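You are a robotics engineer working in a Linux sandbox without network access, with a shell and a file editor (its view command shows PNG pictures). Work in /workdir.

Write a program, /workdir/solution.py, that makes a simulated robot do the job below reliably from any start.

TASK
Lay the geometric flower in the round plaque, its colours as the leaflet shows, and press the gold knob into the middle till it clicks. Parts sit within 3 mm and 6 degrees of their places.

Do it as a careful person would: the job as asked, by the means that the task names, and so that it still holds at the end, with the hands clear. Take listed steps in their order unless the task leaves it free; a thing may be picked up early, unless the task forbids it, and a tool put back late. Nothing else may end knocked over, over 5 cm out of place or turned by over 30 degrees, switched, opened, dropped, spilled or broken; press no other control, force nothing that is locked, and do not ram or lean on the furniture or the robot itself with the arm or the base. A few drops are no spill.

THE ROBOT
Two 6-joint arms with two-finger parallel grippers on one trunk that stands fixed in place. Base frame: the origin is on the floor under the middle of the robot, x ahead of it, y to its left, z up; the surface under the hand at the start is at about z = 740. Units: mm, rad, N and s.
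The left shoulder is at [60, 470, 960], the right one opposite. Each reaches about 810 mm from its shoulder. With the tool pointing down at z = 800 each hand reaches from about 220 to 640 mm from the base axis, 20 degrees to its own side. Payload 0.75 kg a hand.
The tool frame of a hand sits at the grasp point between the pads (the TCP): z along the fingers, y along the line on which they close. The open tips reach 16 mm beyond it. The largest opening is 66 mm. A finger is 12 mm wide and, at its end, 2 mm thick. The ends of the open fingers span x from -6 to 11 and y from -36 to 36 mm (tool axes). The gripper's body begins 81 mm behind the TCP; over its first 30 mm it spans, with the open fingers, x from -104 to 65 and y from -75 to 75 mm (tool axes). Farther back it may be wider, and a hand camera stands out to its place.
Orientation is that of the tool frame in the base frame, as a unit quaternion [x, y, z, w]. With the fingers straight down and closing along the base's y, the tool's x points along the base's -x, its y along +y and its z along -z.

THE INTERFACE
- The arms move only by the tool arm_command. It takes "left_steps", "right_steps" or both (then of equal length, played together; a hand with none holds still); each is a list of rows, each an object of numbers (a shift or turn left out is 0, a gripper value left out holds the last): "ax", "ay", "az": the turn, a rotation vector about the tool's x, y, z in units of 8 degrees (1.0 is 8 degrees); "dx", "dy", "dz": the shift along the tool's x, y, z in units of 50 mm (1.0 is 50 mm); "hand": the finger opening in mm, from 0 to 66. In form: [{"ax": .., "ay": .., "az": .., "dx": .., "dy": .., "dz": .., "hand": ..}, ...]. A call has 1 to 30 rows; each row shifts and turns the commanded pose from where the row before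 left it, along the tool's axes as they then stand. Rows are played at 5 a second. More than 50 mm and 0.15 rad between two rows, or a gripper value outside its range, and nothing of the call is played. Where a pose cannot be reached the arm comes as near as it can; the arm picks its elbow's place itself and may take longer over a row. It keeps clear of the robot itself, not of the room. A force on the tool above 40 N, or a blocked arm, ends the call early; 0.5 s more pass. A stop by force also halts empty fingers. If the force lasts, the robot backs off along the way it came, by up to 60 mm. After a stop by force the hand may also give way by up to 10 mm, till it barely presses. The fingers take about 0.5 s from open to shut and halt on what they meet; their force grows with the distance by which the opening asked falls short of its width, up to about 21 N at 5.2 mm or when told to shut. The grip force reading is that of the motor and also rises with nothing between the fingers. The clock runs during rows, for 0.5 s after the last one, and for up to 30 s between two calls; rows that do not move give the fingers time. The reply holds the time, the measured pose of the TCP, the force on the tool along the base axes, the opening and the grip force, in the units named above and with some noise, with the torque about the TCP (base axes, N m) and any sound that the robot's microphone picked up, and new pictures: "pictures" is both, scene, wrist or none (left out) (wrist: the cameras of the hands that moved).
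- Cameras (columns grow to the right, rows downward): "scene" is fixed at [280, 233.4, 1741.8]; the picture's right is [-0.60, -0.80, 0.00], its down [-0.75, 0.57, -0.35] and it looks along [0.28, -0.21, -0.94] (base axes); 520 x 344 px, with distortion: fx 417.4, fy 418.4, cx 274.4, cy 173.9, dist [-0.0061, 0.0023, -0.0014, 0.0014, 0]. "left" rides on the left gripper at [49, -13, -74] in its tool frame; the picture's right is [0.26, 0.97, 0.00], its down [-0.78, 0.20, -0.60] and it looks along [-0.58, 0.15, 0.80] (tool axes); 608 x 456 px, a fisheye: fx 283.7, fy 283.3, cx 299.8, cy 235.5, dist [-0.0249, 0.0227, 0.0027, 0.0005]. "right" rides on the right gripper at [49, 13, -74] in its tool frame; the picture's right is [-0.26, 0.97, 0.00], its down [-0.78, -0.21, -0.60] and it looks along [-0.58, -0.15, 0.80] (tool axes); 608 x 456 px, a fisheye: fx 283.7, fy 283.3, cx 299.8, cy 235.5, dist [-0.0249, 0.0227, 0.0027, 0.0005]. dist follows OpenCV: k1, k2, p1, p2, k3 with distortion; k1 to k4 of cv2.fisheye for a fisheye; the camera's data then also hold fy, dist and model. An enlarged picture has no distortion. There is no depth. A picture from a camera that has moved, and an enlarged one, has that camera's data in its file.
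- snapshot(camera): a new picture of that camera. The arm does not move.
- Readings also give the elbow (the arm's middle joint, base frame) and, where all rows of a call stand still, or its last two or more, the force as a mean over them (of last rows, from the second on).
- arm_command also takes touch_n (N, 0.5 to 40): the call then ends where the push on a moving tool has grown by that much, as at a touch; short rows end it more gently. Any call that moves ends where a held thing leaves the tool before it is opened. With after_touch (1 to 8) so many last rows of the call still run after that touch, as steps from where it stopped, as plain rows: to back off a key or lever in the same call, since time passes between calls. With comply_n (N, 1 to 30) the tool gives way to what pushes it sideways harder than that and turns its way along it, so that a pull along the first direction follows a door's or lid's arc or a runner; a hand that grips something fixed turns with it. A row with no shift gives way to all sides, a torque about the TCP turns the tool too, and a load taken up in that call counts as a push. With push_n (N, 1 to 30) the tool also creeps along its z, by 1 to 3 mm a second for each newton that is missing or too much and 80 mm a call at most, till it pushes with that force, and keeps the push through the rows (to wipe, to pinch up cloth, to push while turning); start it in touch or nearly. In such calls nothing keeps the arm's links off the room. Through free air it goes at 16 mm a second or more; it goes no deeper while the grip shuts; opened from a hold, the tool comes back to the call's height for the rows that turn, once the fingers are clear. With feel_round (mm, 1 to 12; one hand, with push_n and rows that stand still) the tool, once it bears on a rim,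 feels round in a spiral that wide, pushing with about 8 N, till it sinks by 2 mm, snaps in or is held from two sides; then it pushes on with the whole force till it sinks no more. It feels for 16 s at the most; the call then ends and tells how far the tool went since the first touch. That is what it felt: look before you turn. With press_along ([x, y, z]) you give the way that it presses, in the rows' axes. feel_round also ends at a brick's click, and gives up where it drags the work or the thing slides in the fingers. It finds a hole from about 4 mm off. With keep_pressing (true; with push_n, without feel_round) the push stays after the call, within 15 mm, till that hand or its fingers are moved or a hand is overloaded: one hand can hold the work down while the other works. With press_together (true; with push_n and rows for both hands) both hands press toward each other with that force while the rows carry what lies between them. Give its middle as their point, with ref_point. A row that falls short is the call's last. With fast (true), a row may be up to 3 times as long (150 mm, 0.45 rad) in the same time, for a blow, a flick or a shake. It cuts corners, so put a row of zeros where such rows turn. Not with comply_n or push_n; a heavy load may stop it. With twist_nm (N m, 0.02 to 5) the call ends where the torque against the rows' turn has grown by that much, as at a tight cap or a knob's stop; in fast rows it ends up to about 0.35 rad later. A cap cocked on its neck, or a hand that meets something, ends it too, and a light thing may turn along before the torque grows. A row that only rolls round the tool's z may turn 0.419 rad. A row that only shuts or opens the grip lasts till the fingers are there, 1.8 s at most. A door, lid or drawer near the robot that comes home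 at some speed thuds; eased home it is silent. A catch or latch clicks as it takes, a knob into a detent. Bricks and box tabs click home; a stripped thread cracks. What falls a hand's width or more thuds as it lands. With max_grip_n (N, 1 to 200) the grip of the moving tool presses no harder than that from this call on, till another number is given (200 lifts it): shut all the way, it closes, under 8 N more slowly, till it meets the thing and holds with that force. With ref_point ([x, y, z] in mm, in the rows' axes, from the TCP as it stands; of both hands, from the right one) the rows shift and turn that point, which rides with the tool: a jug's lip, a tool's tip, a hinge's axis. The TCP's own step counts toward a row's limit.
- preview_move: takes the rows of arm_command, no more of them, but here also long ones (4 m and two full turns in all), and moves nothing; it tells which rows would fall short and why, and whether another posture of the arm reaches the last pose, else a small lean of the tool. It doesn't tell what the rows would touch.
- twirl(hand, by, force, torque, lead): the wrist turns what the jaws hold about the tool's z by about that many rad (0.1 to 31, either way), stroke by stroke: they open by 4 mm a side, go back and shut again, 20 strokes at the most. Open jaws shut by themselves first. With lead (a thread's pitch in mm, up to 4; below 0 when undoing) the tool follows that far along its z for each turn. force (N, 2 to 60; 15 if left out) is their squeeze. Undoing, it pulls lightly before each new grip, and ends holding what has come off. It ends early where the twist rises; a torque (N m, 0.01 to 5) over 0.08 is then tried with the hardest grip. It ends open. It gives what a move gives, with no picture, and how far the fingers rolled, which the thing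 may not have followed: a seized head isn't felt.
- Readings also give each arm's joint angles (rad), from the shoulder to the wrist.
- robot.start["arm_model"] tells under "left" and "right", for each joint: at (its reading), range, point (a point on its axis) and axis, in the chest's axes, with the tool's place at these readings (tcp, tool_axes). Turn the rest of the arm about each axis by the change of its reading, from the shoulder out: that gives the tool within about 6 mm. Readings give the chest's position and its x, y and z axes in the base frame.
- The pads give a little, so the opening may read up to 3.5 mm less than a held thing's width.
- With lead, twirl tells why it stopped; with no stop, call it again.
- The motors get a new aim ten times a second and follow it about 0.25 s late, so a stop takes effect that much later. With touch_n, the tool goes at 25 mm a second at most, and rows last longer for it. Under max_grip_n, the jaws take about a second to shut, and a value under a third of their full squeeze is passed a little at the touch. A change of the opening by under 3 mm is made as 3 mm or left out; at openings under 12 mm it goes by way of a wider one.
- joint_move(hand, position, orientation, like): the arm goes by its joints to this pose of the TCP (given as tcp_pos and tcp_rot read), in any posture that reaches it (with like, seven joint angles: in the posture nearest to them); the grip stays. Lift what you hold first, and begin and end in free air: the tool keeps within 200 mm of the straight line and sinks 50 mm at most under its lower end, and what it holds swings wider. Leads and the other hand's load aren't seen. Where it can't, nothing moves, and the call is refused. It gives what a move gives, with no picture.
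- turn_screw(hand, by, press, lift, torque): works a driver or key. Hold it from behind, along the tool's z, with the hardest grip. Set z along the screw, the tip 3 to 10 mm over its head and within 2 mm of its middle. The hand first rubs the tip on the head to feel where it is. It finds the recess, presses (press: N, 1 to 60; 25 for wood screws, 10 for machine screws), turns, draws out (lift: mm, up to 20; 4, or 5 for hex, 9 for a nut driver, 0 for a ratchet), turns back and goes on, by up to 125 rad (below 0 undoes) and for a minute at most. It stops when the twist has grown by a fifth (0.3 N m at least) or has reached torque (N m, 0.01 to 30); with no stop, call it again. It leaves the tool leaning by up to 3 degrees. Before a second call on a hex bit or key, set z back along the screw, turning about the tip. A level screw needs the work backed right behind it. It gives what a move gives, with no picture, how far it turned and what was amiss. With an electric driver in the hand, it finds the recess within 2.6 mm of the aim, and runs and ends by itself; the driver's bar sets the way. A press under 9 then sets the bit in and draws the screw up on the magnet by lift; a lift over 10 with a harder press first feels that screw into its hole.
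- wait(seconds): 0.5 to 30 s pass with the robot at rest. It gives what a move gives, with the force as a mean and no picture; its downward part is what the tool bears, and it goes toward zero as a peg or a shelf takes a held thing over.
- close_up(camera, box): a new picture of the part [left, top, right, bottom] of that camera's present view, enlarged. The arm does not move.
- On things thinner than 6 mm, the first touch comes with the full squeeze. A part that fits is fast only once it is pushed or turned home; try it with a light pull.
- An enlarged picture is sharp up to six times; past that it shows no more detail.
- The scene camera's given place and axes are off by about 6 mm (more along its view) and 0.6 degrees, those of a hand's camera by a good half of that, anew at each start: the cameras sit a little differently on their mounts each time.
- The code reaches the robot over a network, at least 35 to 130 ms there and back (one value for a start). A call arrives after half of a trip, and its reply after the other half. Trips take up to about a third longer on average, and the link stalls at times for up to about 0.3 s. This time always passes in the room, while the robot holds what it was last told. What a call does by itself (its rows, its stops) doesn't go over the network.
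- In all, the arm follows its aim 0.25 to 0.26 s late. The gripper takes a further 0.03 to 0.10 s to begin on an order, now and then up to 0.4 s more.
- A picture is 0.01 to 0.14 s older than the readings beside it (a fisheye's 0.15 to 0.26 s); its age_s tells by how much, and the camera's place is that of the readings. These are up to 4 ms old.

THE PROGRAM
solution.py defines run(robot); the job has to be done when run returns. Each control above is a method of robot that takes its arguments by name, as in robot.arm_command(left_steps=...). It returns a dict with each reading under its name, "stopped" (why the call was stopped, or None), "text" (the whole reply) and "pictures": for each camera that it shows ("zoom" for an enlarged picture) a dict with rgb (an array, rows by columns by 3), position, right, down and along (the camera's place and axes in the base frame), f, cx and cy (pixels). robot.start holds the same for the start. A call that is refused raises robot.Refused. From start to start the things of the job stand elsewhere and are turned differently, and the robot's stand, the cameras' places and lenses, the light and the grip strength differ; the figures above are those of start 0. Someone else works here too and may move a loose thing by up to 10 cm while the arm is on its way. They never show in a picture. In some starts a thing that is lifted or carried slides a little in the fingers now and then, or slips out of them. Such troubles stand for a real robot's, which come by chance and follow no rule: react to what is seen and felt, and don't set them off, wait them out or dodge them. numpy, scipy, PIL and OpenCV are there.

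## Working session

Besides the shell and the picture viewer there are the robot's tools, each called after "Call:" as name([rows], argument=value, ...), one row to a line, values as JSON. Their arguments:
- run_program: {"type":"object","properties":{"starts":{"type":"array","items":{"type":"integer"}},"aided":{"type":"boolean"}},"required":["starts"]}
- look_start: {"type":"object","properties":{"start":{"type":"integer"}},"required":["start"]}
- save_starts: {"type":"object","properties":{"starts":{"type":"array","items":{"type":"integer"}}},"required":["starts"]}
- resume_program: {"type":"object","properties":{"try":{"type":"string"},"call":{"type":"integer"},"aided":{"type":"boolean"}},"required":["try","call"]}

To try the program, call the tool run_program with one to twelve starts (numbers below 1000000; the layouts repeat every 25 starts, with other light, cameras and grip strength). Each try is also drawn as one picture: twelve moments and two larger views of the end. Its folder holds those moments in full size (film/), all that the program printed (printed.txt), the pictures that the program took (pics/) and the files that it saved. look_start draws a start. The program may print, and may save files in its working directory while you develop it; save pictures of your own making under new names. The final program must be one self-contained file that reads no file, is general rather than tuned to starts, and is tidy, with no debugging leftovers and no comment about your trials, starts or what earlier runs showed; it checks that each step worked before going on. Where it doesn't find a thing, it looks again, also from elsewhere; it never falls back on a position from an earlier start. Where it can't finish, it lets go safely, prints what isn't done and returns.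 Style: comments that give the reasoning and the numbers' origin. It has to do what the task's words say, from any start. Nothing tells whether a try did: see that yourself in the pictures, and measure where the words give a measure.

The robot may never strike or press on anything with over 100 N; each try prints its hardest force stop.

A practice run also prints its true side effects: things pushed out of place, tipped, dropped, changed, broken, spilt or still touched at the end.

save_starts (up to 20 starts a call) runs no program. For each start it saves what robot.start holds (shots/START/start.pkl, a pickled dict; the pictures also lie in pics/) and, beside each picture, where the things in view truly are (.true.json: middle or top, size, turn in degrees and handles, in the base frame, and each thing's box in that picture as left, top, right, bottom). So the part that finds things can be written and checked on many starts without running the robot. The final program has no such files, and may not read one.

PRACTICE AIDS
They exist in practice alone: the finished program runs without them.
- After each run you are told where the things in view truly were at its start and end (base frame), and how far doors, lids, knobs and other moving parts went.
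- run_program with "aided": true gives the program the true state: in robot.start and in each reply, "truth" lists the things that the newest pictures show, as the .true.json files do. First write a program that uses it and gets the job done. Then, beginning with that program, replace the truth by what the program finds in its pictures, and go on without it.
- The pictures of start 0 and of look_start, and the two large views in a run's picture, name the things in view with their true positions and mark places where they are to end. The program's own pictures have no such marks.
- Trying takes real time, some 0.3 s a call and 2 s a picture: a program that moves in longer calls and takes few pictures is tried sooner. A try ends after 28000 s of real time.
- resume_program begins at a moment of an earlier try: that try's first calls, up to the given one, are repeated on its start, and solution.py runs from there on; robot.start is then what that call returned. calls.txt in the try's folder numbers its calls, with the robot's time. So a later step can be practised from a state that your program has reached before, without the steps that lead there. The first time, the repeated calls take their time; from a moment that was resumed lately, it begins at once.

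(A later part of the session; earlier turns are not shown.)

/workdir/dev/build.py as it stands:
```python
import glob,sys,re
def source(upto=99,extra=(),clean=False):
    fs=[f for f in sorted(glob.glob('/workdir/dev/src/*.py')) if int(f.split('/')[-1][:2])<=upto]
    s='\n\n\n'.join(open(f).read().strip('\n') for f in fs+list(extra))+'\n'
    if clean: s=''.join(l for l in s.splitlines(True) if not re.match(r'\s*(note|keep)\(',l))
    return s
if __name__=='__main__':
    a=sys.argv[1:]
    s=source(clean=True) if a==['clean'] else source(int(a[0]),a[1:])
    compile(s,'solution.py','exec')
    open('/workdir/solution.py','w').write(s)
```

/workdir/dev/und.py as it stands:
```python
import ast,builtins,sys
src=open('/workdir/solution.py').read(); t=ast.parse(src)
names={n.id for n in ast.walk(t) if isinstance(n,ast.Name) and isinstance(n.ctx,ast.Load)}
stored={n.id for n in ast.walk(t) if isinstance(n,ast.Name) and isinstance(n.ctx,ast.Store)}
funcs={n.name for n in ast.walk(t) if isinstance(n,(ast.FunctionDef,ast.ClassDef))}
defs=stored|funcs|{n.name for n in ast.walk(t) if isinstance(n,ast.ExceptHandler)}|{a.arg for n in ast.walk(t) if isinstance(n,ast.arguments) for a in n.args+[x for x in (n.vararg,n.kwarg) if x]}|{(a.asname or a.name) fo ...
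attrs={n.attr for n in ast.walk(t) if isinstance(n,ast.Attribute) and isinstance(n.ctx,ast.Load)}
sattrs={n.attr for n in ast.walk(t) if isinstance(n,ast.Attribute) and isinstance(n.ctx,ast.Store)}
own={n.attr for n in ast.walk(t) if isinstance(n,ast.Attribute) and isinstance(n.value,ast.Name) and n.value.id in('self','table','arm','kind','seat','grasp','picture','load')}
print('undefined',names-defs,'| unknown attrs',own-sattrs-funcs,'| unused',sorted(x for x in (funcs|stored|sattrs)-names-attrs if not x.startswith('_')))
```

Call:
run_program(starts=[176,102,158,126,127,148])

```text
start 176: the program ran to its end; ended at 285 s after 187 calls; force stops 0; side effects: none; picture: runs/078_start176/film.png
truly, at the start (base frame, mm): round plaque middle [508.0, -46.0, 751.0], turned -89.0 degrees; yellow petal middle [475.0, 295.0, 754.0], turned -152.0 degrees; teal petal middle [478.0, 205.0, 754.0], turned -5.0 degrees; yellow petal middle [638.0, 180.0, 754.0], turned -151.0 degrees; teal petal middle [478.0, 141.0, 754.0], turned 3.0 degrees; yellow petal middle [549.0, 199.0, 754.0], turned -42.0 degrees; teal petal middle [563.0, 284.0, 754.0], turned 147.0 degrees; blue petal middle [469.0, -250.0, 754.0], turned 26.0 degrees; green petal middle [441.0, -377.0, 753.0], turned 85.0 degrees; blue petal middle [594.0, -240.0, 754.0], turned -5.0 degrees; green petal middle [541.0, -398.0, 754.0], turned 44.0 degrees; blue petal middle [587.0, -307.0, 754.0], turned -108.0 degrees; green petal middle [674.0, -338.0, 754.0], turned -133.0 degrees; gold knob middle [639.0, 257.0, 756.0], turned -69.0 degrees; slim petal board middle [548.0, 205.0, 743.0], turned -90.0 degrees; wide petal board middle [557.0, -306.0, 743.0], turned -87.0 degrees
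truly, at the end (base frame, mm): round plaque middle [501.0, -43.0, 751.0], turned -93.0 degrees; yellow petal middle [475.0, 295.0, 754.0], turned -152.0 degrees; teal petal middle [478.0, 205.0, 754.0], turned -5.0 degrees; yellow petal middle [638.0, 180.0, 754.0], turned -151.0 degrees; teal petal middle [478.0, 141.0, 754.0], turned 3.0 degrees; yellow petal middle [549.0, 199.0, 754.0], turned -42.0 degrees; teal petal middle [563.0, 284.0, 754.0], turned 147.0 degrees; blue petal middle [469.0, -250.0, 754.0], turned 26.0 degrees; green petal middle [441.0, -377.0, 753.0], turned 85.0 degrees; blue petal middle [594.0, -240.0, 754.0], turned -5.0 degrees; green petal middle [541.0, -398.0, 754.0], turned 44.0 degrees; blue petal middle [587.0, -307.0, 754.0], turned -108.0 degrees; green petal middle [674.0, -338.0, 754.0], turned -133.0 degrees; gold knob middle [639.0, 257.0, 756.0], turned -69.0 degrees; wide petal board middle [557.0, -306.0, 743.0], turned -87.0 degrees
Not laid: yellow petal, yellow petal, yellow petal, teal petal, teal petal, teal petal, blue petal, blue petal, blue petal, green petal, green petal, green petal, gold knob
The knob has not clicked.
calls 187 t 283.4

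start 102: the program ran to its end; ended at 270 s after 186 calls; force stops 0; side effects: none; picture: runs/078_start102/film.png
truly, at the start (base frame, mm): round plaque middle [523.0, 111.0, 751.0], turned -92.0 degrees; yellow petal middle [470.0, 438.0, 754.0], turned 9.0 degrees; teal petal middle [472.0, 374.0, 754.0], turned -3.0 degrees; yellow petal middle [647.0, 386.0, 754.0], turned -88.0 degrees; teal petal middle [474.0, 310.0, 754.0], turned 5.0 degrees; yellow petal middle [586.0, 361.0, 754.0], turned 101.0 degrees; teal petal middle [657.0, 462.0, 754.0], turned -35.0 degrees; blue petal middle [620.0, -82.0, 754.0], turned -161.0 degrees; green petal middle [522.0, -92.0, 754.0], turned 88.0 degrees; blue petal middle [425.0, -259.0, 752.0], turned -27.0 degrees; green petal middle [550.0, -240.0, 754.0], turned 170.0 degrees; blue petal middle [676.0, -230.0, 753.0], turned 175.0 degrees; green petal middle [594.0, -173.0, 754.0], turned 5.0 degrees; gold knob middle [648.0, 302.0, 756.0], turned 126.0 degrees; wide petal board middle [553.0, -173.0, 743.0], turned -89.0 degrees; slim petal board middle [541.0, 376.0, 743.0], turned -88.0 degrees
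truly, at the end (base frame, mm): round plaque middle [496.0, 103.0, 751.0], turned -85.0 degrees; yellow petal middle [470.0, 438.0, 754.0], turned 9.0 degrees; teal petal middle [472.0, 374.0, 754.0], turned -3.0 degrees; yellow petal middle [647.0, 386.0, 754.0], turned -88.0 degrees; teal petal middle [474.0, 310.0, 754.0], turned 5.0 degrees; yellow petal middle [586.0, 361.0, 754.0], turned 101.0 degrees; teal petal middle [657.0, 462.0, 754.0], turned -35.0 degrees; blue petal middle [620.0, -82.0, 754.0], turned -161.0 degrees; green petal middle [522.0, -92.0, 754.0], turned 88.0 degrees; blue petal middle [425.0, -259.0, 752.0], turned -27.0 degrees; green petal middle [550.0, -240.0, 754.0], turned 170.0 degrees; blue petal middle [676.0, -230.0, 753.0], turned 175.0 degrees; green petal middle [594.0, -173.0, 754.0], turned 5.0 degrees; gold knob middle [648.0, 302.0, 756.0], turned 126.0 degrees; slim petal board middle [541.0, 376.0, 743.0], turned -88.0 degrees
Not laid: yellow petal, yellow petal, yellow petal, teal petal, teal petal, teal petal, blue petal, blue petal, blue petal, green petal, green petal, green petal, gold knob
The knob has not clicked.
calls 186 t 268.6

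start 158: the program ran to its end; ended at 285 s after 196 calls; force stops 0; side effects: none; picture: runs/078_start158/film.png
truly, at the start (base frame, mm): round plaque middle [583.0, -59.0, 751.0], turned 96.0 degrees; yellow petal middle [528.0, 269.0, 754.0], turned 7.0 degrees; teal petal middle [528.0, 205.0, 754.0], turned -5.0 degrees; yellow petal middle [614.0, 269.0, 754.0], turned -8.0 degrees; teal petal middle [528.0, 141.0, 754.0], turned 3.0 degrees; yellow petal middle [682.0, 111.0, 754.0], turned -18.0 degrees; teal petal middle [656.0, 186.0, 754.0], turned 156.0 degrees; blue petal middle [477.0, -415.0, 753.0], turned -118.0 degrees; green petal middle [587.0, -421.0, 753.0], turned -13.0 degrees; blue petal middle [592.0, -239.0, 754.0], turned 99.0 degrees; green petal middle [629.0, -333.0, 754.0], turned 74.0 degrees; blue petal middle [673.0, -426.0, 752.0], turned -178.0 degrees; green petal middle [507.0, -233.0, 754.0], turned 11.0 degrees; gold knob middle [681.0, 290.0, 756.0], turned 43.0 degrees; wide petal board middle [598.0, -315.0, 743.0], turned -90.0 degrees
truly, at the end (base frame, mm): round plaque middle [570.0, -58.0, 751.0], turned 88.0 degrees; yellow petal middle [528.0, 269.0, 754.0], turned 7.0 degrees; teal petal middle [528.0, 205.0, 754.0], turned -5.0 degrees; yellow petal middle [614.0, 269.0, 754.0], turned -8.0 degrees; teal petal middle [528.0, 141.0, 754.0], turned 3.0 degrees; yellow petal middle [682.0, 111.0, 754.0], turned -18.0 degrees; teal petal middle [656.0, 186.0, 754.0], turned 156.0 degrees; blue petal middle [477.0, -415.0, 753.0], turned -118.0 degrees; green petal middle [587.0, -421.0, 753.0], turned -13.0 degrees; blue petal middle [592.0, -239.0, 754.0], turned 99.0 degrees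; green petal middle [629.0, -333.0, 754.0], turned 74.0 degrees; blue petal middle [673.0, -426.0, 752.0], turned -178.0 degrees; green petal middle [507.0, -233.0, 754.0], turned 11.0 degrees; gold knob middle [681.0, 290.0, 756.0], turned 43.0 degrees
Not laid: yellow petal, yellow petal, yellow petal, teal petal, teal petal, teal petal, blue petal, blue petal, blue petal, green petal, green petal, green petal, gold knob
The knob has not clicked.
calls 196 t 284.0

start 126: the program ran to its end; ended at 276 s after 186 calls; force stops 0; side effects: none; picture: runs/078_start126/film.png
truly, at the start (base frame, mm): round plaque middle [508.0, -46.0, 751.0], turned -89.0 degrees; yellow petal middle [475.0, 295.0, 754.0], turned -152.0 degrees; teal petal middle [478.0, 205.0, 754.0], turned -5.0 degrees; yellow petal middle [638.0, 180.0, 754.0], turned -151.0 degrees; teal petal middle [478.0, 141.0, 754.0], turned 3.0 degrees; yellow petal middle [549.0, 199.0, 754.0], turned -42.0 degrees; teal petal middle [563.0, 284.0, 754.0], turned 147.0 degrees; blue petal middle [469.0, -250.0, 754.0], turned 26.0 degrees; green petal middle [441.0, -377.0, 753.0], turned 85.0 degrees; blue petal middle [594.0, -240.0, 754.0], turned -5.0 degrees; green petal middle [541.0, -398.0, 754.0], turned 44.0 degrees; blue petal middle [587.0, -307.0, 754.0], turned -108.0 degrees; green petal middle [674.0, -338.0, 754.0], turned -133.0 degrees; gold knob middle [639.0, 257.0, 756.0], turned -69.0 degrees; slim petal board middle [548.0, 205.0, 743.0], turned -90.0 degrees; wide petal board middle [557.0, -306.0, 743.0], turned -87.0 degrees
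truly, at the end (base frame, mm): round plaque middle [501.0, -45.0, 751.0], turned -95.0 degrees; yellow petal middle [475.0, 295.0, 754.0], turned -152.0 degrees; teal petal middle [478.0, 205.0, 754.0], turned -5.0 degrees; yellow petal middle [638.0, 180.0, 754.0], turned -151.0 degrees; teal petal middle [478.0, 141.0, 754.0], turned 3.0 degrees; yellow petal middle [549.0, 199.0, 754.0], turned -42.0 degrees; teal petal middle [563.0, 284.0, 754.0], turned 147.0 degrees; blue petal middle [469.0, -250.0, 754.0], turned 26.0 degrees; green petal middle [441.0, -377.0, 753.0], turned 85.0 degrees; blue petal middle [594.0, -240.0, 754.0], turned -5.0 degrees; green petal middle [541.0, -398.0, 754.0], turned 44.0 degrees; blue petal middle [587.0, -307.0, 754.0], turned -108.0 degrees; green petal middle [674.0, -338.0, 754.0], turned -133.0 degrees; gold knob middle [639.0, 257.0, 756.0], turned -69.0 degrees; wide petal board middle [557.0, -306.0, 743.0], turned -87.0 degrees
Not laid: yellow petal, yellow petal, yellow petal, teal petal, teal petal, teal petal, blue petal, blue petal, blue petal, green petal, green petal, green petal, gold knob
The knob has not clicked.
calls 186 t 274.6

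start 127: the program ran to its end; ended at 264 s after 187 calls; force stops 0; side effects: none; picture: runs/078_start127/film.png
truly, at the start (base frame, mm): round plaque middle [523.0, 111.0, 751.0], turned -92.0 degrees; yellow petal middle [470.0, 438.0, 754.0], turned 9.0 degrees; teal petal middle [472.0, 374.0, 754.0], turned -3.0 degrees; yellow petal middle [647.0, 386.0, 754.0], turned -88.0 degrees; teal petal middle [474.0, 310.0, 754.0], turned 5.0 degrees; yellow petal middle [586.0, 361.0, 754.0], turned 101.0 degrees; teal petal middle [657.0, 462.0, 754.0], turned -35.0 degrees; blue petal middle [620.0, -82.0, 754.0], turned -161.0 degrees; green petal middle [522.0, -92.0, 754.0], turned 88.0 degrees; blue petal middle [425.0, -259.0, 752.0], turned -27.0 degrees; green petal middle [550.0, -240.0, 754.0], turned 170.0 degrees; blue petal middle [676.0, -230.0, 753.0], turned 175.0 degrees; green petal middle [594.0, -173.0, 754.0], turned 5.0 degrees; gold knob middle [648.0, 302.0, 756.0], turned 126.0 degrees; wide petal board middle [553.0, -173.0, 743.0], turned -89.0 degrees
truly, at the end (base frame, mm): round plaque middle [502.0, 104.0, 751.0], turned -87.0 degrees; yellow petal middle [470.0, 438.0, 754.0], turned 9.0 degrees; teal petal middle [472.0, 374.0, 754.0], turned -3.0 degrees; yellow petal middle [647.0, 386.0, 754.0], turned -88.0 degrees; teal petal middle [474.0, 310.0, 754.0], turned 5.0 degrees; yellow petal middle [586.0, 361.0, 754.0], turned 101.0 degrees; teal petal middle [657.0, 462.0, 754.0], turned -35.0 degrees; blue petal middle [620.0, -82.0, 754.0], turned -161.0 degrees; green petal middle [522.0, -92.0, 754.0], turned 88.0 degrees; blue petal middle [425.0, -259.0, 752.0], turned -27.0 degrees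; green petal middle [550.0, -240.0, 754.0], turned 170.0 degrees; blue petal middle [676.0, -230.0, 753.0], turned 175.0 degrees; green petal middle [594.0, -173.0, 754.0], turned 5.0 degrees; gold knob middle [648.0, 302.0, 756.0], turned 126.0 degrees; slim petal board middle [541.0, 376.0, 743.0], turned -88.0 degrees
Not laid: yellow petal, yellow petal, yellow petal, teal petal, teal petal, teal petal, blue petal, blue petal, blue petal, green petal, green petal, green petal, gold knob
The knob has not clicked.
calls 187 t 263.3

start 148: the program ran to its end; ended at 272 s after 191 calls; force stops 0; side effects: none; picture: runs/078_start148/film.png
truly, at the start (base frame, mm): round plaque middle [558.0, 45.0, 751.0], turned -90.0 degrees; yellow petal middle [381.0, 402.0, 748.0], turned 166.0 degrees; teal petal middle [478.0, 305.0, 754.0], turned -5.0 degrees; yellow petal middle [621.0, 359.0, 754.0], turned -7.0 degrees; teal petal middle [478.0, 241.0, 754.0], turned 3.0 degrees; yellow petal middle [511.0, 411.0, 753.0], turned 161.0 degrees; teal petal middle [578.0, 300.0, 754.0], turned 177.0 degrees; blue petal middle [498.0, -126.0, 754.0], turned 155.0 degrees; green petal middle [499.0, -213.0, 754.0], turned 177.0 degrees; blue petal middle [631.0, -157.0, 754.0], turned 0.0 degrees; green petal middle [502.0, -277.0, 754.0], turned 5.0 degrees; blue petal middle [674.0, -307.0, 752.0], turned 136.0 degrees; green petal middle [615.0, -218.0, 754.0], turned 173.0 degrees; gold knob middle [563.0, 198.0, 755.0], turned -171.0 degrees; wide petal board middle [544.0, -211.0, 743.0], turned -88.0 degrees; slim petal board middle [548.0, 305.0, 743.0], turned -90.0 degrees
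truly, at the end (base frame, mm): round plaque middle [548.0, 46.0, 751.0], turned -85.0 degrees; yellow petal middle [381.0, 402.0, 748.0], turned 166.0 degrees; teal petal middle [478.0, 305.0, 754.0], turned -5.0 degrees; yellow petal middle [621.0, 359.0, 754.0], turned -7.0 degrees; teal petal middle [478.0, 241.0, 754.0], turned 3.0 degrees; yellow petal middle [511.0, 411.0, 753.0], turned 161.0 degrees; teal petal middle [578.0, 300.0, 754.0], turned 177.0 degrees; blue petal middle [498.0, -126.0, 754.0], turned 155.0 degrees; green petal middle [499.0, -213.0, 754.0], turned 177.0 degrees; blue petal middle [631.0, -157.0, 754.0], turned 0.0 degrees; green petal middle [502.0, -277.0, 754.0], turned 5.0 degrees; blue petal middle [674.0, -307.0, 752.0], turned 136.0 degrees; green petal middle [615.0, -218.0, 754.0], turned 173.0 degrees; gold knob middle [563.0, 198.0, 755.0], turned -171.0 degrees; slim petal board middle [548.0, 305.0, 743.0], turned -90.0 degrees
Not laid: yellow petal, yellow petal, yellow petal, teal petal, teal petal, teal petal, blue petal, blue petal, blue petal, green petal, green petal, green petal, gold knob
The knob has not clicked.
calls 191 t 270.6
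```

```bash
cd /workdir/dev; python3 build.py clean; wc ../solution.py; awk 'length>120' ../solution.py | head; python3 und.py; grep -n 'note(\|keep(' ../solution.py | head; cp ../solution.py sol079.py; cp -r src src_079; cat chk.py
```

```text
  2278  15281 111449 ../solution.py
undefined set() | unknown attrs {'DOME', 'RING', 'BALL'} | unused ['run']
import sys, numpy as np, math
# rows: start | plaque start x y turn | plaque end x y turn | 12 petals (colour x y z turn) | knob x y z
def wrap(a,p): return (a+p/2)%p-p/2
for line in open(sys.argv[1]):
    f=[s.split() for s in line.split('|')]
    s=f[0][0]; p0=np.float64(f[1]); p=np.float64(f[2]); worst=[0,0]; zs=[]; used=set()
    for c,x,y,z,t in (f[3][k:k+5] for k in range(0,60,5)):
        x,y,z,t=map(float,(x,y,z,t)); base={'y':0,'t':60,'b':30,'g':90}[c]; r=52 if c in 'yt' else 87.5
        k=min(range(3),key=lambda k:math.hypot(x-p[0]-r*math.cos(math.radians(p[2]+base+120*k)),y-p[1]-r*math.sin(math.radians(p[2]+base+120*k))))
        a=p[2]+base+120*k; used.add((c,k))
        d=math.hypot(x-p[0]-r*math.cos(math.radians(a)),y-p[1]-r*math.sin(math.radians(a)))
        worst=[max(worst[0],d),max(worst[1],abs(wrap(t-a,180 if c in 'yt' else 360)))]; zs.append(z)
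    k=np.float64(f[4])
    print(s,'pockets',len(used),'worst %.1f mm %.0f deg'%tuple(worst),'z',min(zs),max(zs),'knob off %.1f z %.0f'%(np.hypot(*(k[:2]-p[:2])),k[2]),'plaque moved %.0f mm %.0f deg'%(np.hypot(*(p[:2]-p0[:2])),wrap(p[2]-p0[2],360)))
```

```bash
cd /workdir; sed -n 1,420p solution.py
```

```text
"""Lay the geometric flower in the round plaque as the leaflet shows, and press the gold knob home.

The plan:
1. Fold the arms away; find the plaque, the parts and the leaflet's colours with the fixed camera.
2. Calibrate each arm on the plaque. The readings are off by millimetres and degrees, and a pocket leaves 0.5 mm.
3. Draw the plaque to where the arms reach all of its pockets from above.
4. Lay each part: find it again from close by, take it, measure it in the fingers and the plaque under it,
   slip it into its pocket point first, let go, and look whether it lies there.
5. Press the knob till its click is heard, and push the plaque back to where it was.
After any trouble the hands are freed and the whole table is looked over again.

Units are mm, rad and N; poses are in the base frame unless another one is named.
"""
import functools
import itertools
import math
import re

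import cv2
import numpy as np
from scipy.optimize import least_squares
from scipy.spatial.transform import Rotation

# ---------------------------------------------------------------- Geometry and pictures

EX, EY, EZ = np.eye(3)


def unit(v):
    return v / np.linalg.norm(v, axis=-1, keepdims=True)


def apart(a, b):
    """Distance as seen from above."""
    return np.linalg.norm(a[:2] - b[:2])


def turn(vector):
    """Rotation matrix of a rotation vector."""
    return cv2.Rodrigues(np.array(vector, float))[0]


def turn_vector(matrix):
    return Rotation.from_matrix(matrix).as_rotvec()


def swing(start, end):
    """The shortest rotation from one unit vector to another."""
    axis = np.cross(start, end)
    return turn(axis * math.atan2(np.linalg.norm(axis), start @ end) / (np.linalg.norm(axis) + 1e-12))


def wrap(angle, period=2 * math.pi):
    return (angle + period / 2) % period - period / 2


def heading(v):
    return math.atan2(v[1], v[0])


def level(angle):
    """Horizontal unit vector with this heading."""
    return np.array([math.cos(angle), math.sin(angle), 0.0])


class Pose:
    """A rigid transform: a @ b chains two, a(points) moves points."""

    def __init__(self, R=np.eye(3), p=(0, 0, 0)):
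        self.R, self.p = np.array(R, float), np.array(p, float)

    @staticmethod
    def flat(x, y, z, yaw=0.0):
        return Pose(turn(EZ * yaw), (x, y, z))

    def __matmul__(self, other):
        return Pose(self.R @ other.R, self.R @ other.p + self.p)

    def __call__(self, points):
        return np.asarray(points, float) @ self.R.T + self.p

    def inv(self):
        return Pose(self.R.T, -self.R.T @ self.p)

    def shifted(self, by):
        return Pose(self.R, self.p + by)

    @property
    def yaw(self):
        return heading(self.R[:, 0])

    @property
    def tilt(self):
        return math.acos(np.clip(self.R[2, 2], -1, 1))


class Picture:
    """A picture with its lens model; pose maps camera axes (right, down, along) to the base.

    white is the colour in which this camera shows white. A hand's picture also has the tool's pose, read and true.
    """

    def __init__(self, data, white=None):
        self.rgb, self.white, self.read, self.tool = data["rgb"], white, None, None
        u, _, vt = np.linalg.svd(np.array([data["right"], data["down"], data["along"]], float).T)
        self.pose = Pose(u @ vt, data["position"])
        self.focal = np.array([data["f"], data.get("fy", data["f"])], float)
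        self.middle = np.array([data["cx"], data["cy"]], float)
        self.fisheye = data.get("model") == "fisheye"
        self.dist = np.array(data.get("dist", np.zeros(5)), float)

    def pixels(self, points):
        """Pixels of points given in the camera's frame, by OpenCV's two lens models."""
        xy, z, k = points[..., :2], points[..., 2:], self.dist
        if self.fisheye:
            r = np.linalg.norm(xy, axis=-1, keepdims=True) + 1e-9
            t = np.arctan2(r, z)
            s = t * t
            xy = xy / r * t * (1 + s * (k[0] + s * (k[1] + s * (k[2] + s * k[3]))))
        else:
            xy = xy / np.maximum(z, 1e-3)
            if k.any():
                s = (xy * xy).sum(-1, keepdims=True)
                skew = np.array([k[3], k[2]])
                xy = xy * (1 + s * (k[0] + s * (k[1] + s * k[4])) + 2 * (xy @ skew)[..., None]) + s * skew
        return xy * self.focal + self.middle

    def sample(self, image, points):
        """Values of the image where a 2-d array of camera-frame points appears; 0 outside."""
        uv = np.clip(self.pixels(points), -9, 9999).astype(np.float32)
        return cv2.remap(image, uv[..., 0], uv[..., 1], cv2.INTER_LINEAR)


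class TopView:
    """A picture redrawn, with pitch mm to a pixel, on the xy plane of a frame that is given in the camera's frame."""

    def __init__(self, picture, frame, xs, ys, pitch):
        self.corner, self.pitch = np.array([xs[0], ys[0]], float), pitch
        x, y = np.meshgrid(np.arange(xs[0], xs[1], pitch), np.arange(ys[0], ys[1], pitch))
        self.xy = np.stack([x, y], -1)
        self.rgb = picture.sample(picture.rgb, frame(np.stack([x, y, 0 * x], -1))).astype(np.float32)

    def place(self, column, row):
        return self.corner + self.pitch * np.array([column, row])


# ---------------------------------------------------------------- The plaque

def mirrored(half):
    """Anticlockwise outline from its upper half, which starts and ends on the x axis."""
    half = np.array(half, float)
    return np.vstack([half, half[-2:0:-1] * [1, -1]])


def regular(radius, corners, phase=0.0):
    a = phase + np.arange(corners) * 2 * math.pi / corners
    return radius * np.c_[np.cos(a), np.sin(a)]


def edge_normals(outline):
    along = unit(np.roll(outline, -1, 0) - outline)
    return np.c_[along[:, 1], -along[:, 0]]


def grown(outline, by):
    """The outline with each edge moved outward."""
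    n = edge_normals(outline)
    before = np.roll(n, 1, 0)
    return outline + by * (n + before) / (1 + (n * before).sum(1, keepdims=True))


def lifted(xy, z=0.0):
    return np.c_[xy, np.full(len(xy), z)]


def along_edge(a, b, pitch, margin):
    """Points on a line, kept off its ends, where corners blur the edge."""
    length = np.linalg.norm(b - a)
    count = max(1, int((length - 2 * margin) / pitch) + 1)
    s = np.linspace(margin, length - margin, count) if count > 1 else np.array([length / 2])
    return a + s[:, None] * (b - a) / length


# The table's height is the task's. All other sizes are the kit's own, measured in enlarged pictures.
# The plaque's frame is in the middle of its top, with x through a slim pocket.
TABLE_Z = 740.0
PLAQUE_RADIUS, PLAQUE_HEIGHT, POCKET_DEPTH = 124.0, 22.0, 6.0
PLAQUE_Z = TABLE_Z + PLAQUE_HEIGHT
SLIM_POCKET = mirrored([(28.64, 0), (19.18, 8.45), (8.02, 13.01), (-8.02, 13.01), (-19.18, 8.45), (-28.64, 0)])
WIDE_POCKET = mirrored([(20.45, 0), (15.31, 11.26), (7.1, 18.44), (-7.1, 18.44), (-36.83, 0)])
KNOB_HOLE = regular(14.89, 12, math.pi / 12)
SLIM_RING, WIDE_RING = 51.52, 95.2
SIXTH = math.pi / 3
# Outline and place of six slim pockets, of six wide ones between and beyond them, and of the knob's hole.
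POCKETS = ([(SLIM_POCKET, Pose.flat(*level(k * SIXTH) * SLIM_RING, k * SIXTH)) for k in range(6)]
           + [(WIDE_POCKET, Pose.flat(*level((k + .5) * SIXTH) * WIDE_RING, (k + .5) * SIXTH)) for k in range(6)]
           + [(KNOB_HOLE, Pose())])


def peak_offsets(response, steps):
    """Place, height and index of each row's highest peak; the place is refined by a parabola."""
    rows = np.arange(len(response))
    k = np.clip(response.argmax(1), 1, len(steps) - 2)
    a, b, c = (response[rows, k + d] for d in (-1, 0, 1))
    fine = np.clip(0.5 * (a - c) / np.minimum(a - 2 * b + c, -1e-9), -1, 1)
    return steps[k] + fine * (steps[1] - steps[0]), b, k


def solve_pose(picture, pose, points, tangents, seen, weights, slack, prior=None):
    """Gauss-Newton steps that lay model edges on the pixels where they were seen.

    Misses are reckoned in mm at the thing and count less and less beyond slack. prior(pose) gives
    further rows (jacobian, residual) for a shift and a turn about the pose's origin.
    """
    for _ in range(4):
        x = pose(points)
        uv = picture.pixels(x)
        t = picture.pixels(x + 0.1 * tangents @ pose.R.T) - uv
        n = np.c_[t[:, 1], -t[:, 0]] / (np.linalg.norm(t, axis=1, keepdims=True) + 1e-9)
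        g = np.stack([((picture.pixels(x + 0.01 * e) - uv) * n).sum(1) * 100 for e in np.eye(3)], 1)
        scale = np.linalg.norm(g, axis=1) + 1e-9
        miss = ((seen - uv) * n).sum(1) / scale
        jac = np.c_[g, np.cross(x - pose.p, g)] / scale[:, None]
        w = weights / (1 + (miss / slack) ** 2) ** 2
        h = jac.T @ (jac * w[:, None]) + np.diag([1e-3] * 3 + [1.0] * 3)
        b = jac.T @ (w * miss)
        if prior:
            pj, pr = prior(pose)
            h, b = h + pj.T @ pj, b + pj.T @ pr
        step = np.linalg.solve(h, b)
        pose = Pose(turn(step[3:]) @ pose.R, pose.p + step[:3])
    return pose, miss


def plaque_edges():
    """Sample points with tangents: pocket rims (dark to white), then the middles of the mosaic's grout lines."""
    rims, lines = [], []
    for outline, place in POCKETS:
        corners = place(lifted(outline))
        for a, b in zip(corners, np.roll(corners, -1, 0)):
            rims += [(p, unit(b - a)) for p in along_edge(a, b, 3.5, 1.8)]
    # The grout runs in 24 rays and three rings; these are the stretches that keep clear of pockets and crossings.
    for k in range(24):
        ray = level(k * SIXTH / 4)
        spans = {0: [(84, 96), (103, 117)], 2: [(26, 52)]}.get(k % 4, [(62, 75), (82, 96), (103, 117)])
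        for start, end in spans:
            lines += [(p, ray) for p in along_edge(ray * start, ray * end, 4, 0)]
    for k in range(6):
        for radius, degrees in ((78.5, (7, 10, 13)), (99.45, (3, 6, 9, 12)), (55.1, (20, 24))):
            for a in k * SIXTH + np.radians(np.r_[degrees, -np.array(degrees)]):
                lines.append((radius * level(a), level(a + math.pi / 2)))
    both = np.array(rims + lines)
    return both[:, 0], both[:, 1], np.arange(len(both)) >= len(rims)


PLAQUE_POINTS, PLAQUE_TANGENTS, IS_GROUT = plaque_edges()


def fit_plaque(picture, pose, reaches):
    """Pose of the plaque's top in the camera's frame, and the number of edge points that agree.

    Each round looks for the edges within a shorter reach. White grout is bright in all three channels
    and every tile is dark in one, so the darkest channel shows the lines best.
    """
    white = picture.rgb.min(2).astype(np.float32)
    normals = np.cross(PLAQUE_TANGENTS, EZ)
    pitch, pad = 0.15, 10

    def at(k):
        return profile[:, pad + k:profile.shape[1] - pad + k]

    for reach in reaches:
        steps = pitch * np.arange(-int(reach / pitch) - pad, int(reach / pitch) + pad + 1)
        profile = picture.sample(white, pose(PLAQUE_POINTS[:, None] + normals[:, None] * steps[:, None]))
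        profile = cv2.GaussianBlur(profile, (13, 1), 1.7)
        # A line is under 2 mm wide: bright within 3 steps of its middle, and equally dark 9 steps to each side.
        ridge = at(0) + (at(3) + at(-3)) / 2 - at(9) - at(-9) - abs(at(9) - at(-9)) / 2
        response = np.where(IS_GROUT[:, None], ridge / 2, at(2) - at(-2))
        offset, strength, k = peak_offsets(response, steps[pad:-pad])
        crest = profile[np.arange(len(k)), k + pad + np.where(IS_GROUT, 0, 6)]
        bright = np.percentile(crest, 90) + 1
        good = (strength > 0.05 * bright) & (crest > 0.55 * bright)
        if good.sum() < 30:
            return pose, 0
        seen = picture.pixels(pose(PLAQUE_POINTS + normals * offset[:, None]))
        weights = good * np.where(IS_GROUT, 0.4, 1.0)  # the grout wavers, the rims are exact
        pose, miss = solve_pose(picture, pose, PLAQUE_POINTS, PLAQUE_TANGENTS, seen, weights, 0.1 + 0.4 * reach)
    pixel = np.linalg.norm(pose.p) / picture.focal[0]
    return pose, int((good & (abs(miss) < max(0.25, 0.4 * pixel))).sum())


def tile_features(rgb):
    """Blue-yellow, green and brightness, in logarithms, so that the light's strength drops out with the mean."""
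    r, g, b = np.moveaxis(np.log(rgb + 8), -1, 0)
    return np.stack([np.clip(b - r, -0.6, 0.4), 2 * np.clip(g - (r + b) / 2, -0.1, 0.25), 0.6 * (r + g + b) / 3], -1)


def mosaic(yaw, pitch, filled):
    """The mosaic from above, in its tiles' mean colours; filled pockets and their surroundings are left out."""
    half = int(PLAQUE_RADIUS / pitch)
    x, y = np.meshgrid(*[np.arange(-half, half + 1) * pitch] * 2)
    r, beside = np.hypot(x, y), abs(wrap(np.arctan2(y, x) - yaw, SIXTH)) > SIXTH / 4
    green, blue, olive, pocket = (100, 116, 100), (90, 105, 113), (112, 107, 66), (78, 72, 66)
    rgb = np.zeros(x.shape + (3,), np.uint8)
    rgb[:] = blue
    rgb[(r < 55) | ((r > 99) & beside)] = green
    rgb[(r > 78) & (r < 99)] = olive
    inside = (r < PLAQUE_RADIUS - 5).astype(np.uint8)
    for k, (outline, place) in enumerate(POCKETS):
        image, colour, margin = (inside, 0, 3) if k in filled else (rgb, pocket, 0)
        corners = (Pose.flat(0, 0, 0, yaw) @ place)(lifted(grown(outline, margin)))[:, :2] / pitch + half
        cv2.fillConvexPoly(image, np.round(corners * 16).astype(np.int32), colour, cv2.LINE_AA, 4)
    features = tile_features(cv2.GaussianBlur(rgb.astype(np.float32), (0, 0), 0.8))
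    return ((features - features[inside > 0].mean(0)) * inside[..., None]).astype(np.float32)


def search_plaque(picture, z, xs, ys, about, filled, pitch=2.5):
    """Best match of the drawn mosaic, with its middle in these ranges and its yaw within 30 degrees of about."""
    margin = np.array([-1, 1]) * (PLAQUE_RADIUS + pitch)
    view = TopView(picture, picture.pose.inv() @ Pose.flat(0, 0, z), xs + margin, ys + margin, pitch)
    # The dark arms and what lies outside the picture count neither for nor against a place.
    lit = (view.rgb.max(2) > 0.45 * np.percentile(view.rgb.max(2), 90)).astype(np.float32)[..., None]
    features = tile_features(view.rgb)
    total, weight = (cv2.GaussianBlur(image, (0, 0), 25 / pitch) for image in (features * lit, lit))
    features = (np.clip(features - total / (weight[..., None] + 1e-3), -0.3, 0.3) * lit).astype(np.float32)
    matches = []
    for yaw in about + np.arange(-7, 8) * SIXTH / 15:
        drawn = mosaic(yaw, pitch, filled)
        _, score, _, corner = cv2.minMaxLoc(cv2.matchTemplate(features, drawn, cv2.TM_CCORR))
        matches.append((score, *view.place(*np.add(corner, len(drawn) // 2)), z, yaw))
    return Pose.flat(*max(matches)[1:])


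# Of the model's 785 edge points, up to 70 agree with the mosaic by chance, and up to 100 at the best place of
# a search. Past the fingers and a held part, a hand's camera may show as few as 100 of them.
AGREE_LEAST, AGREE_SURE, AGREE_PLENTY = 80, 115, 220


def nearest_turn(plaque, yaw):
    """The same plaque pose, turned by sixths so that its yaw is nearest to this one."""
    return plaque @ Pose.flat(0, 0, 0, SIXTH * round(wrap(yaw - plaque.yaw) / SIXTH))


def flattened(plaque):
    return Pose.flat(*plaque.p[:2], PLAQUE_Z, plaque.yaw)


def see_plaque(picture, expected, spans, filled=()):
    """The plaque's pose as this picture has it, or None. It is sought within each span in turn; 0 means no search."""
    best, most = None, AGREE_LEAST
    for span in spans:
        guess, reaches = expected, (3, 2, 1.2, 0.8, 0.6)
        if span:
            xs, ys = (expected.p[k] + np.array([-span, span]) for k in (0, 1))
            guess = search_plaque(picture, expected.p[2], xs, ys, expected.yaw, filled)
            reaches = (5, 4, 4, 2.5, 1.5, 0.8, 0.6)
        pose, agree = fit_plaque(picture, picture.pose.inv() @ guess, reaches)
        found = picture.pose @ pose
        # Before its calibration, a hand's camera may be off by over 10 degrees and by centimetres.
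        is_likely = found.tilt < 0.25 and abs(found.p[2] - expected.p[2]) < 35
        if is_likely and agree >= max(most, AGREE_SURE if span else 0):
            best, most = nearest_turn(found, expected.yaw), agree
            if agree >= (AGREE_PLENTY if span else AGREE_SURE):
                break
    return best


def grout_white(picture, plaque):
    """What white looks like to this camera: the lightest 6 % of the mosaic are its grout."""
    rgb = TopView(picture, picture.pose.inv() @ plaque, (-85, 85), (-85, 85), 0.7).rgb.reshape(-1, 3)
    return rgb[rgb.min(1) >= np.percentile(rgb.min(1), 94)].mean(0)


# ---------------------------------------------------------------- The parts

PART_HEIGHT, BEVEL = 16.6, 0.25
FREE = 1e3  # the spread of something that is not known


class Kind:
    """A sort of part: an upright prism with its origin in the middle of its bottom, between its flats.

    It looks the same after a turn by 2 pi / turns. sunk is what shows of it above its pocket.
    """

    def __init__(self, name, colour, outline, turns, height=PART_HEIGHT):
        self.name, self.colour, self.outline, self.turns, self.height = name, colour, outline, turns, height
        self.top = lifted(grown(outline, -BEVEL), height)
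        self.round = turns > 2
        self.width = np.ptp(outline[:, 1])
        self.normals = edge_normals(outline)
        if height == PART_HEIGHT:
            self.sunk = type(self)(name, colour, outline, turns, height - POCKET_DEPTH)

    def silhouette(self, eye):
        """Corners of its outline as seen from a point, both in its own frame."""
        facing = ((eye[:2] - self.outline) * self.normals).sum(1) > 0
        corners = []
        for k, (bottom, top) in enumerate(zip(lifted(self.outline), self.top)):
            corners.append(bottom if facing[k - 1] else top)
            if facing[k] != facing[k - 1]:
                corners.append(bottom if facing[k] else top)
        return np.array(corners)

    def edges(self, eye):
        """Points on the edges that show from there, and their directions."""
        corners = self.silhouette(eye)
        sides = zip(corners, np.roll(corners, -1, 0))
        return np.array([(p, unit(b - a)) for a, b in sides for p in along_edge(a, b, 1.5, 1.0)]).transpose(1, 0, 2)


class Knob(Kind):
    """A cylinder with a dome, which is the cap of a ball."""

    DOME, BALL = 4.4, 23.7
    RING = lifted(regular(1.0, 48))

    def edges(self, eye):
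        """Its wall mirrors what is around it and hardly shows. The dome's rim shows all round, and tells the tilt."""
        centre = EZ * (self.height + self.DOME - self.BALL)
```

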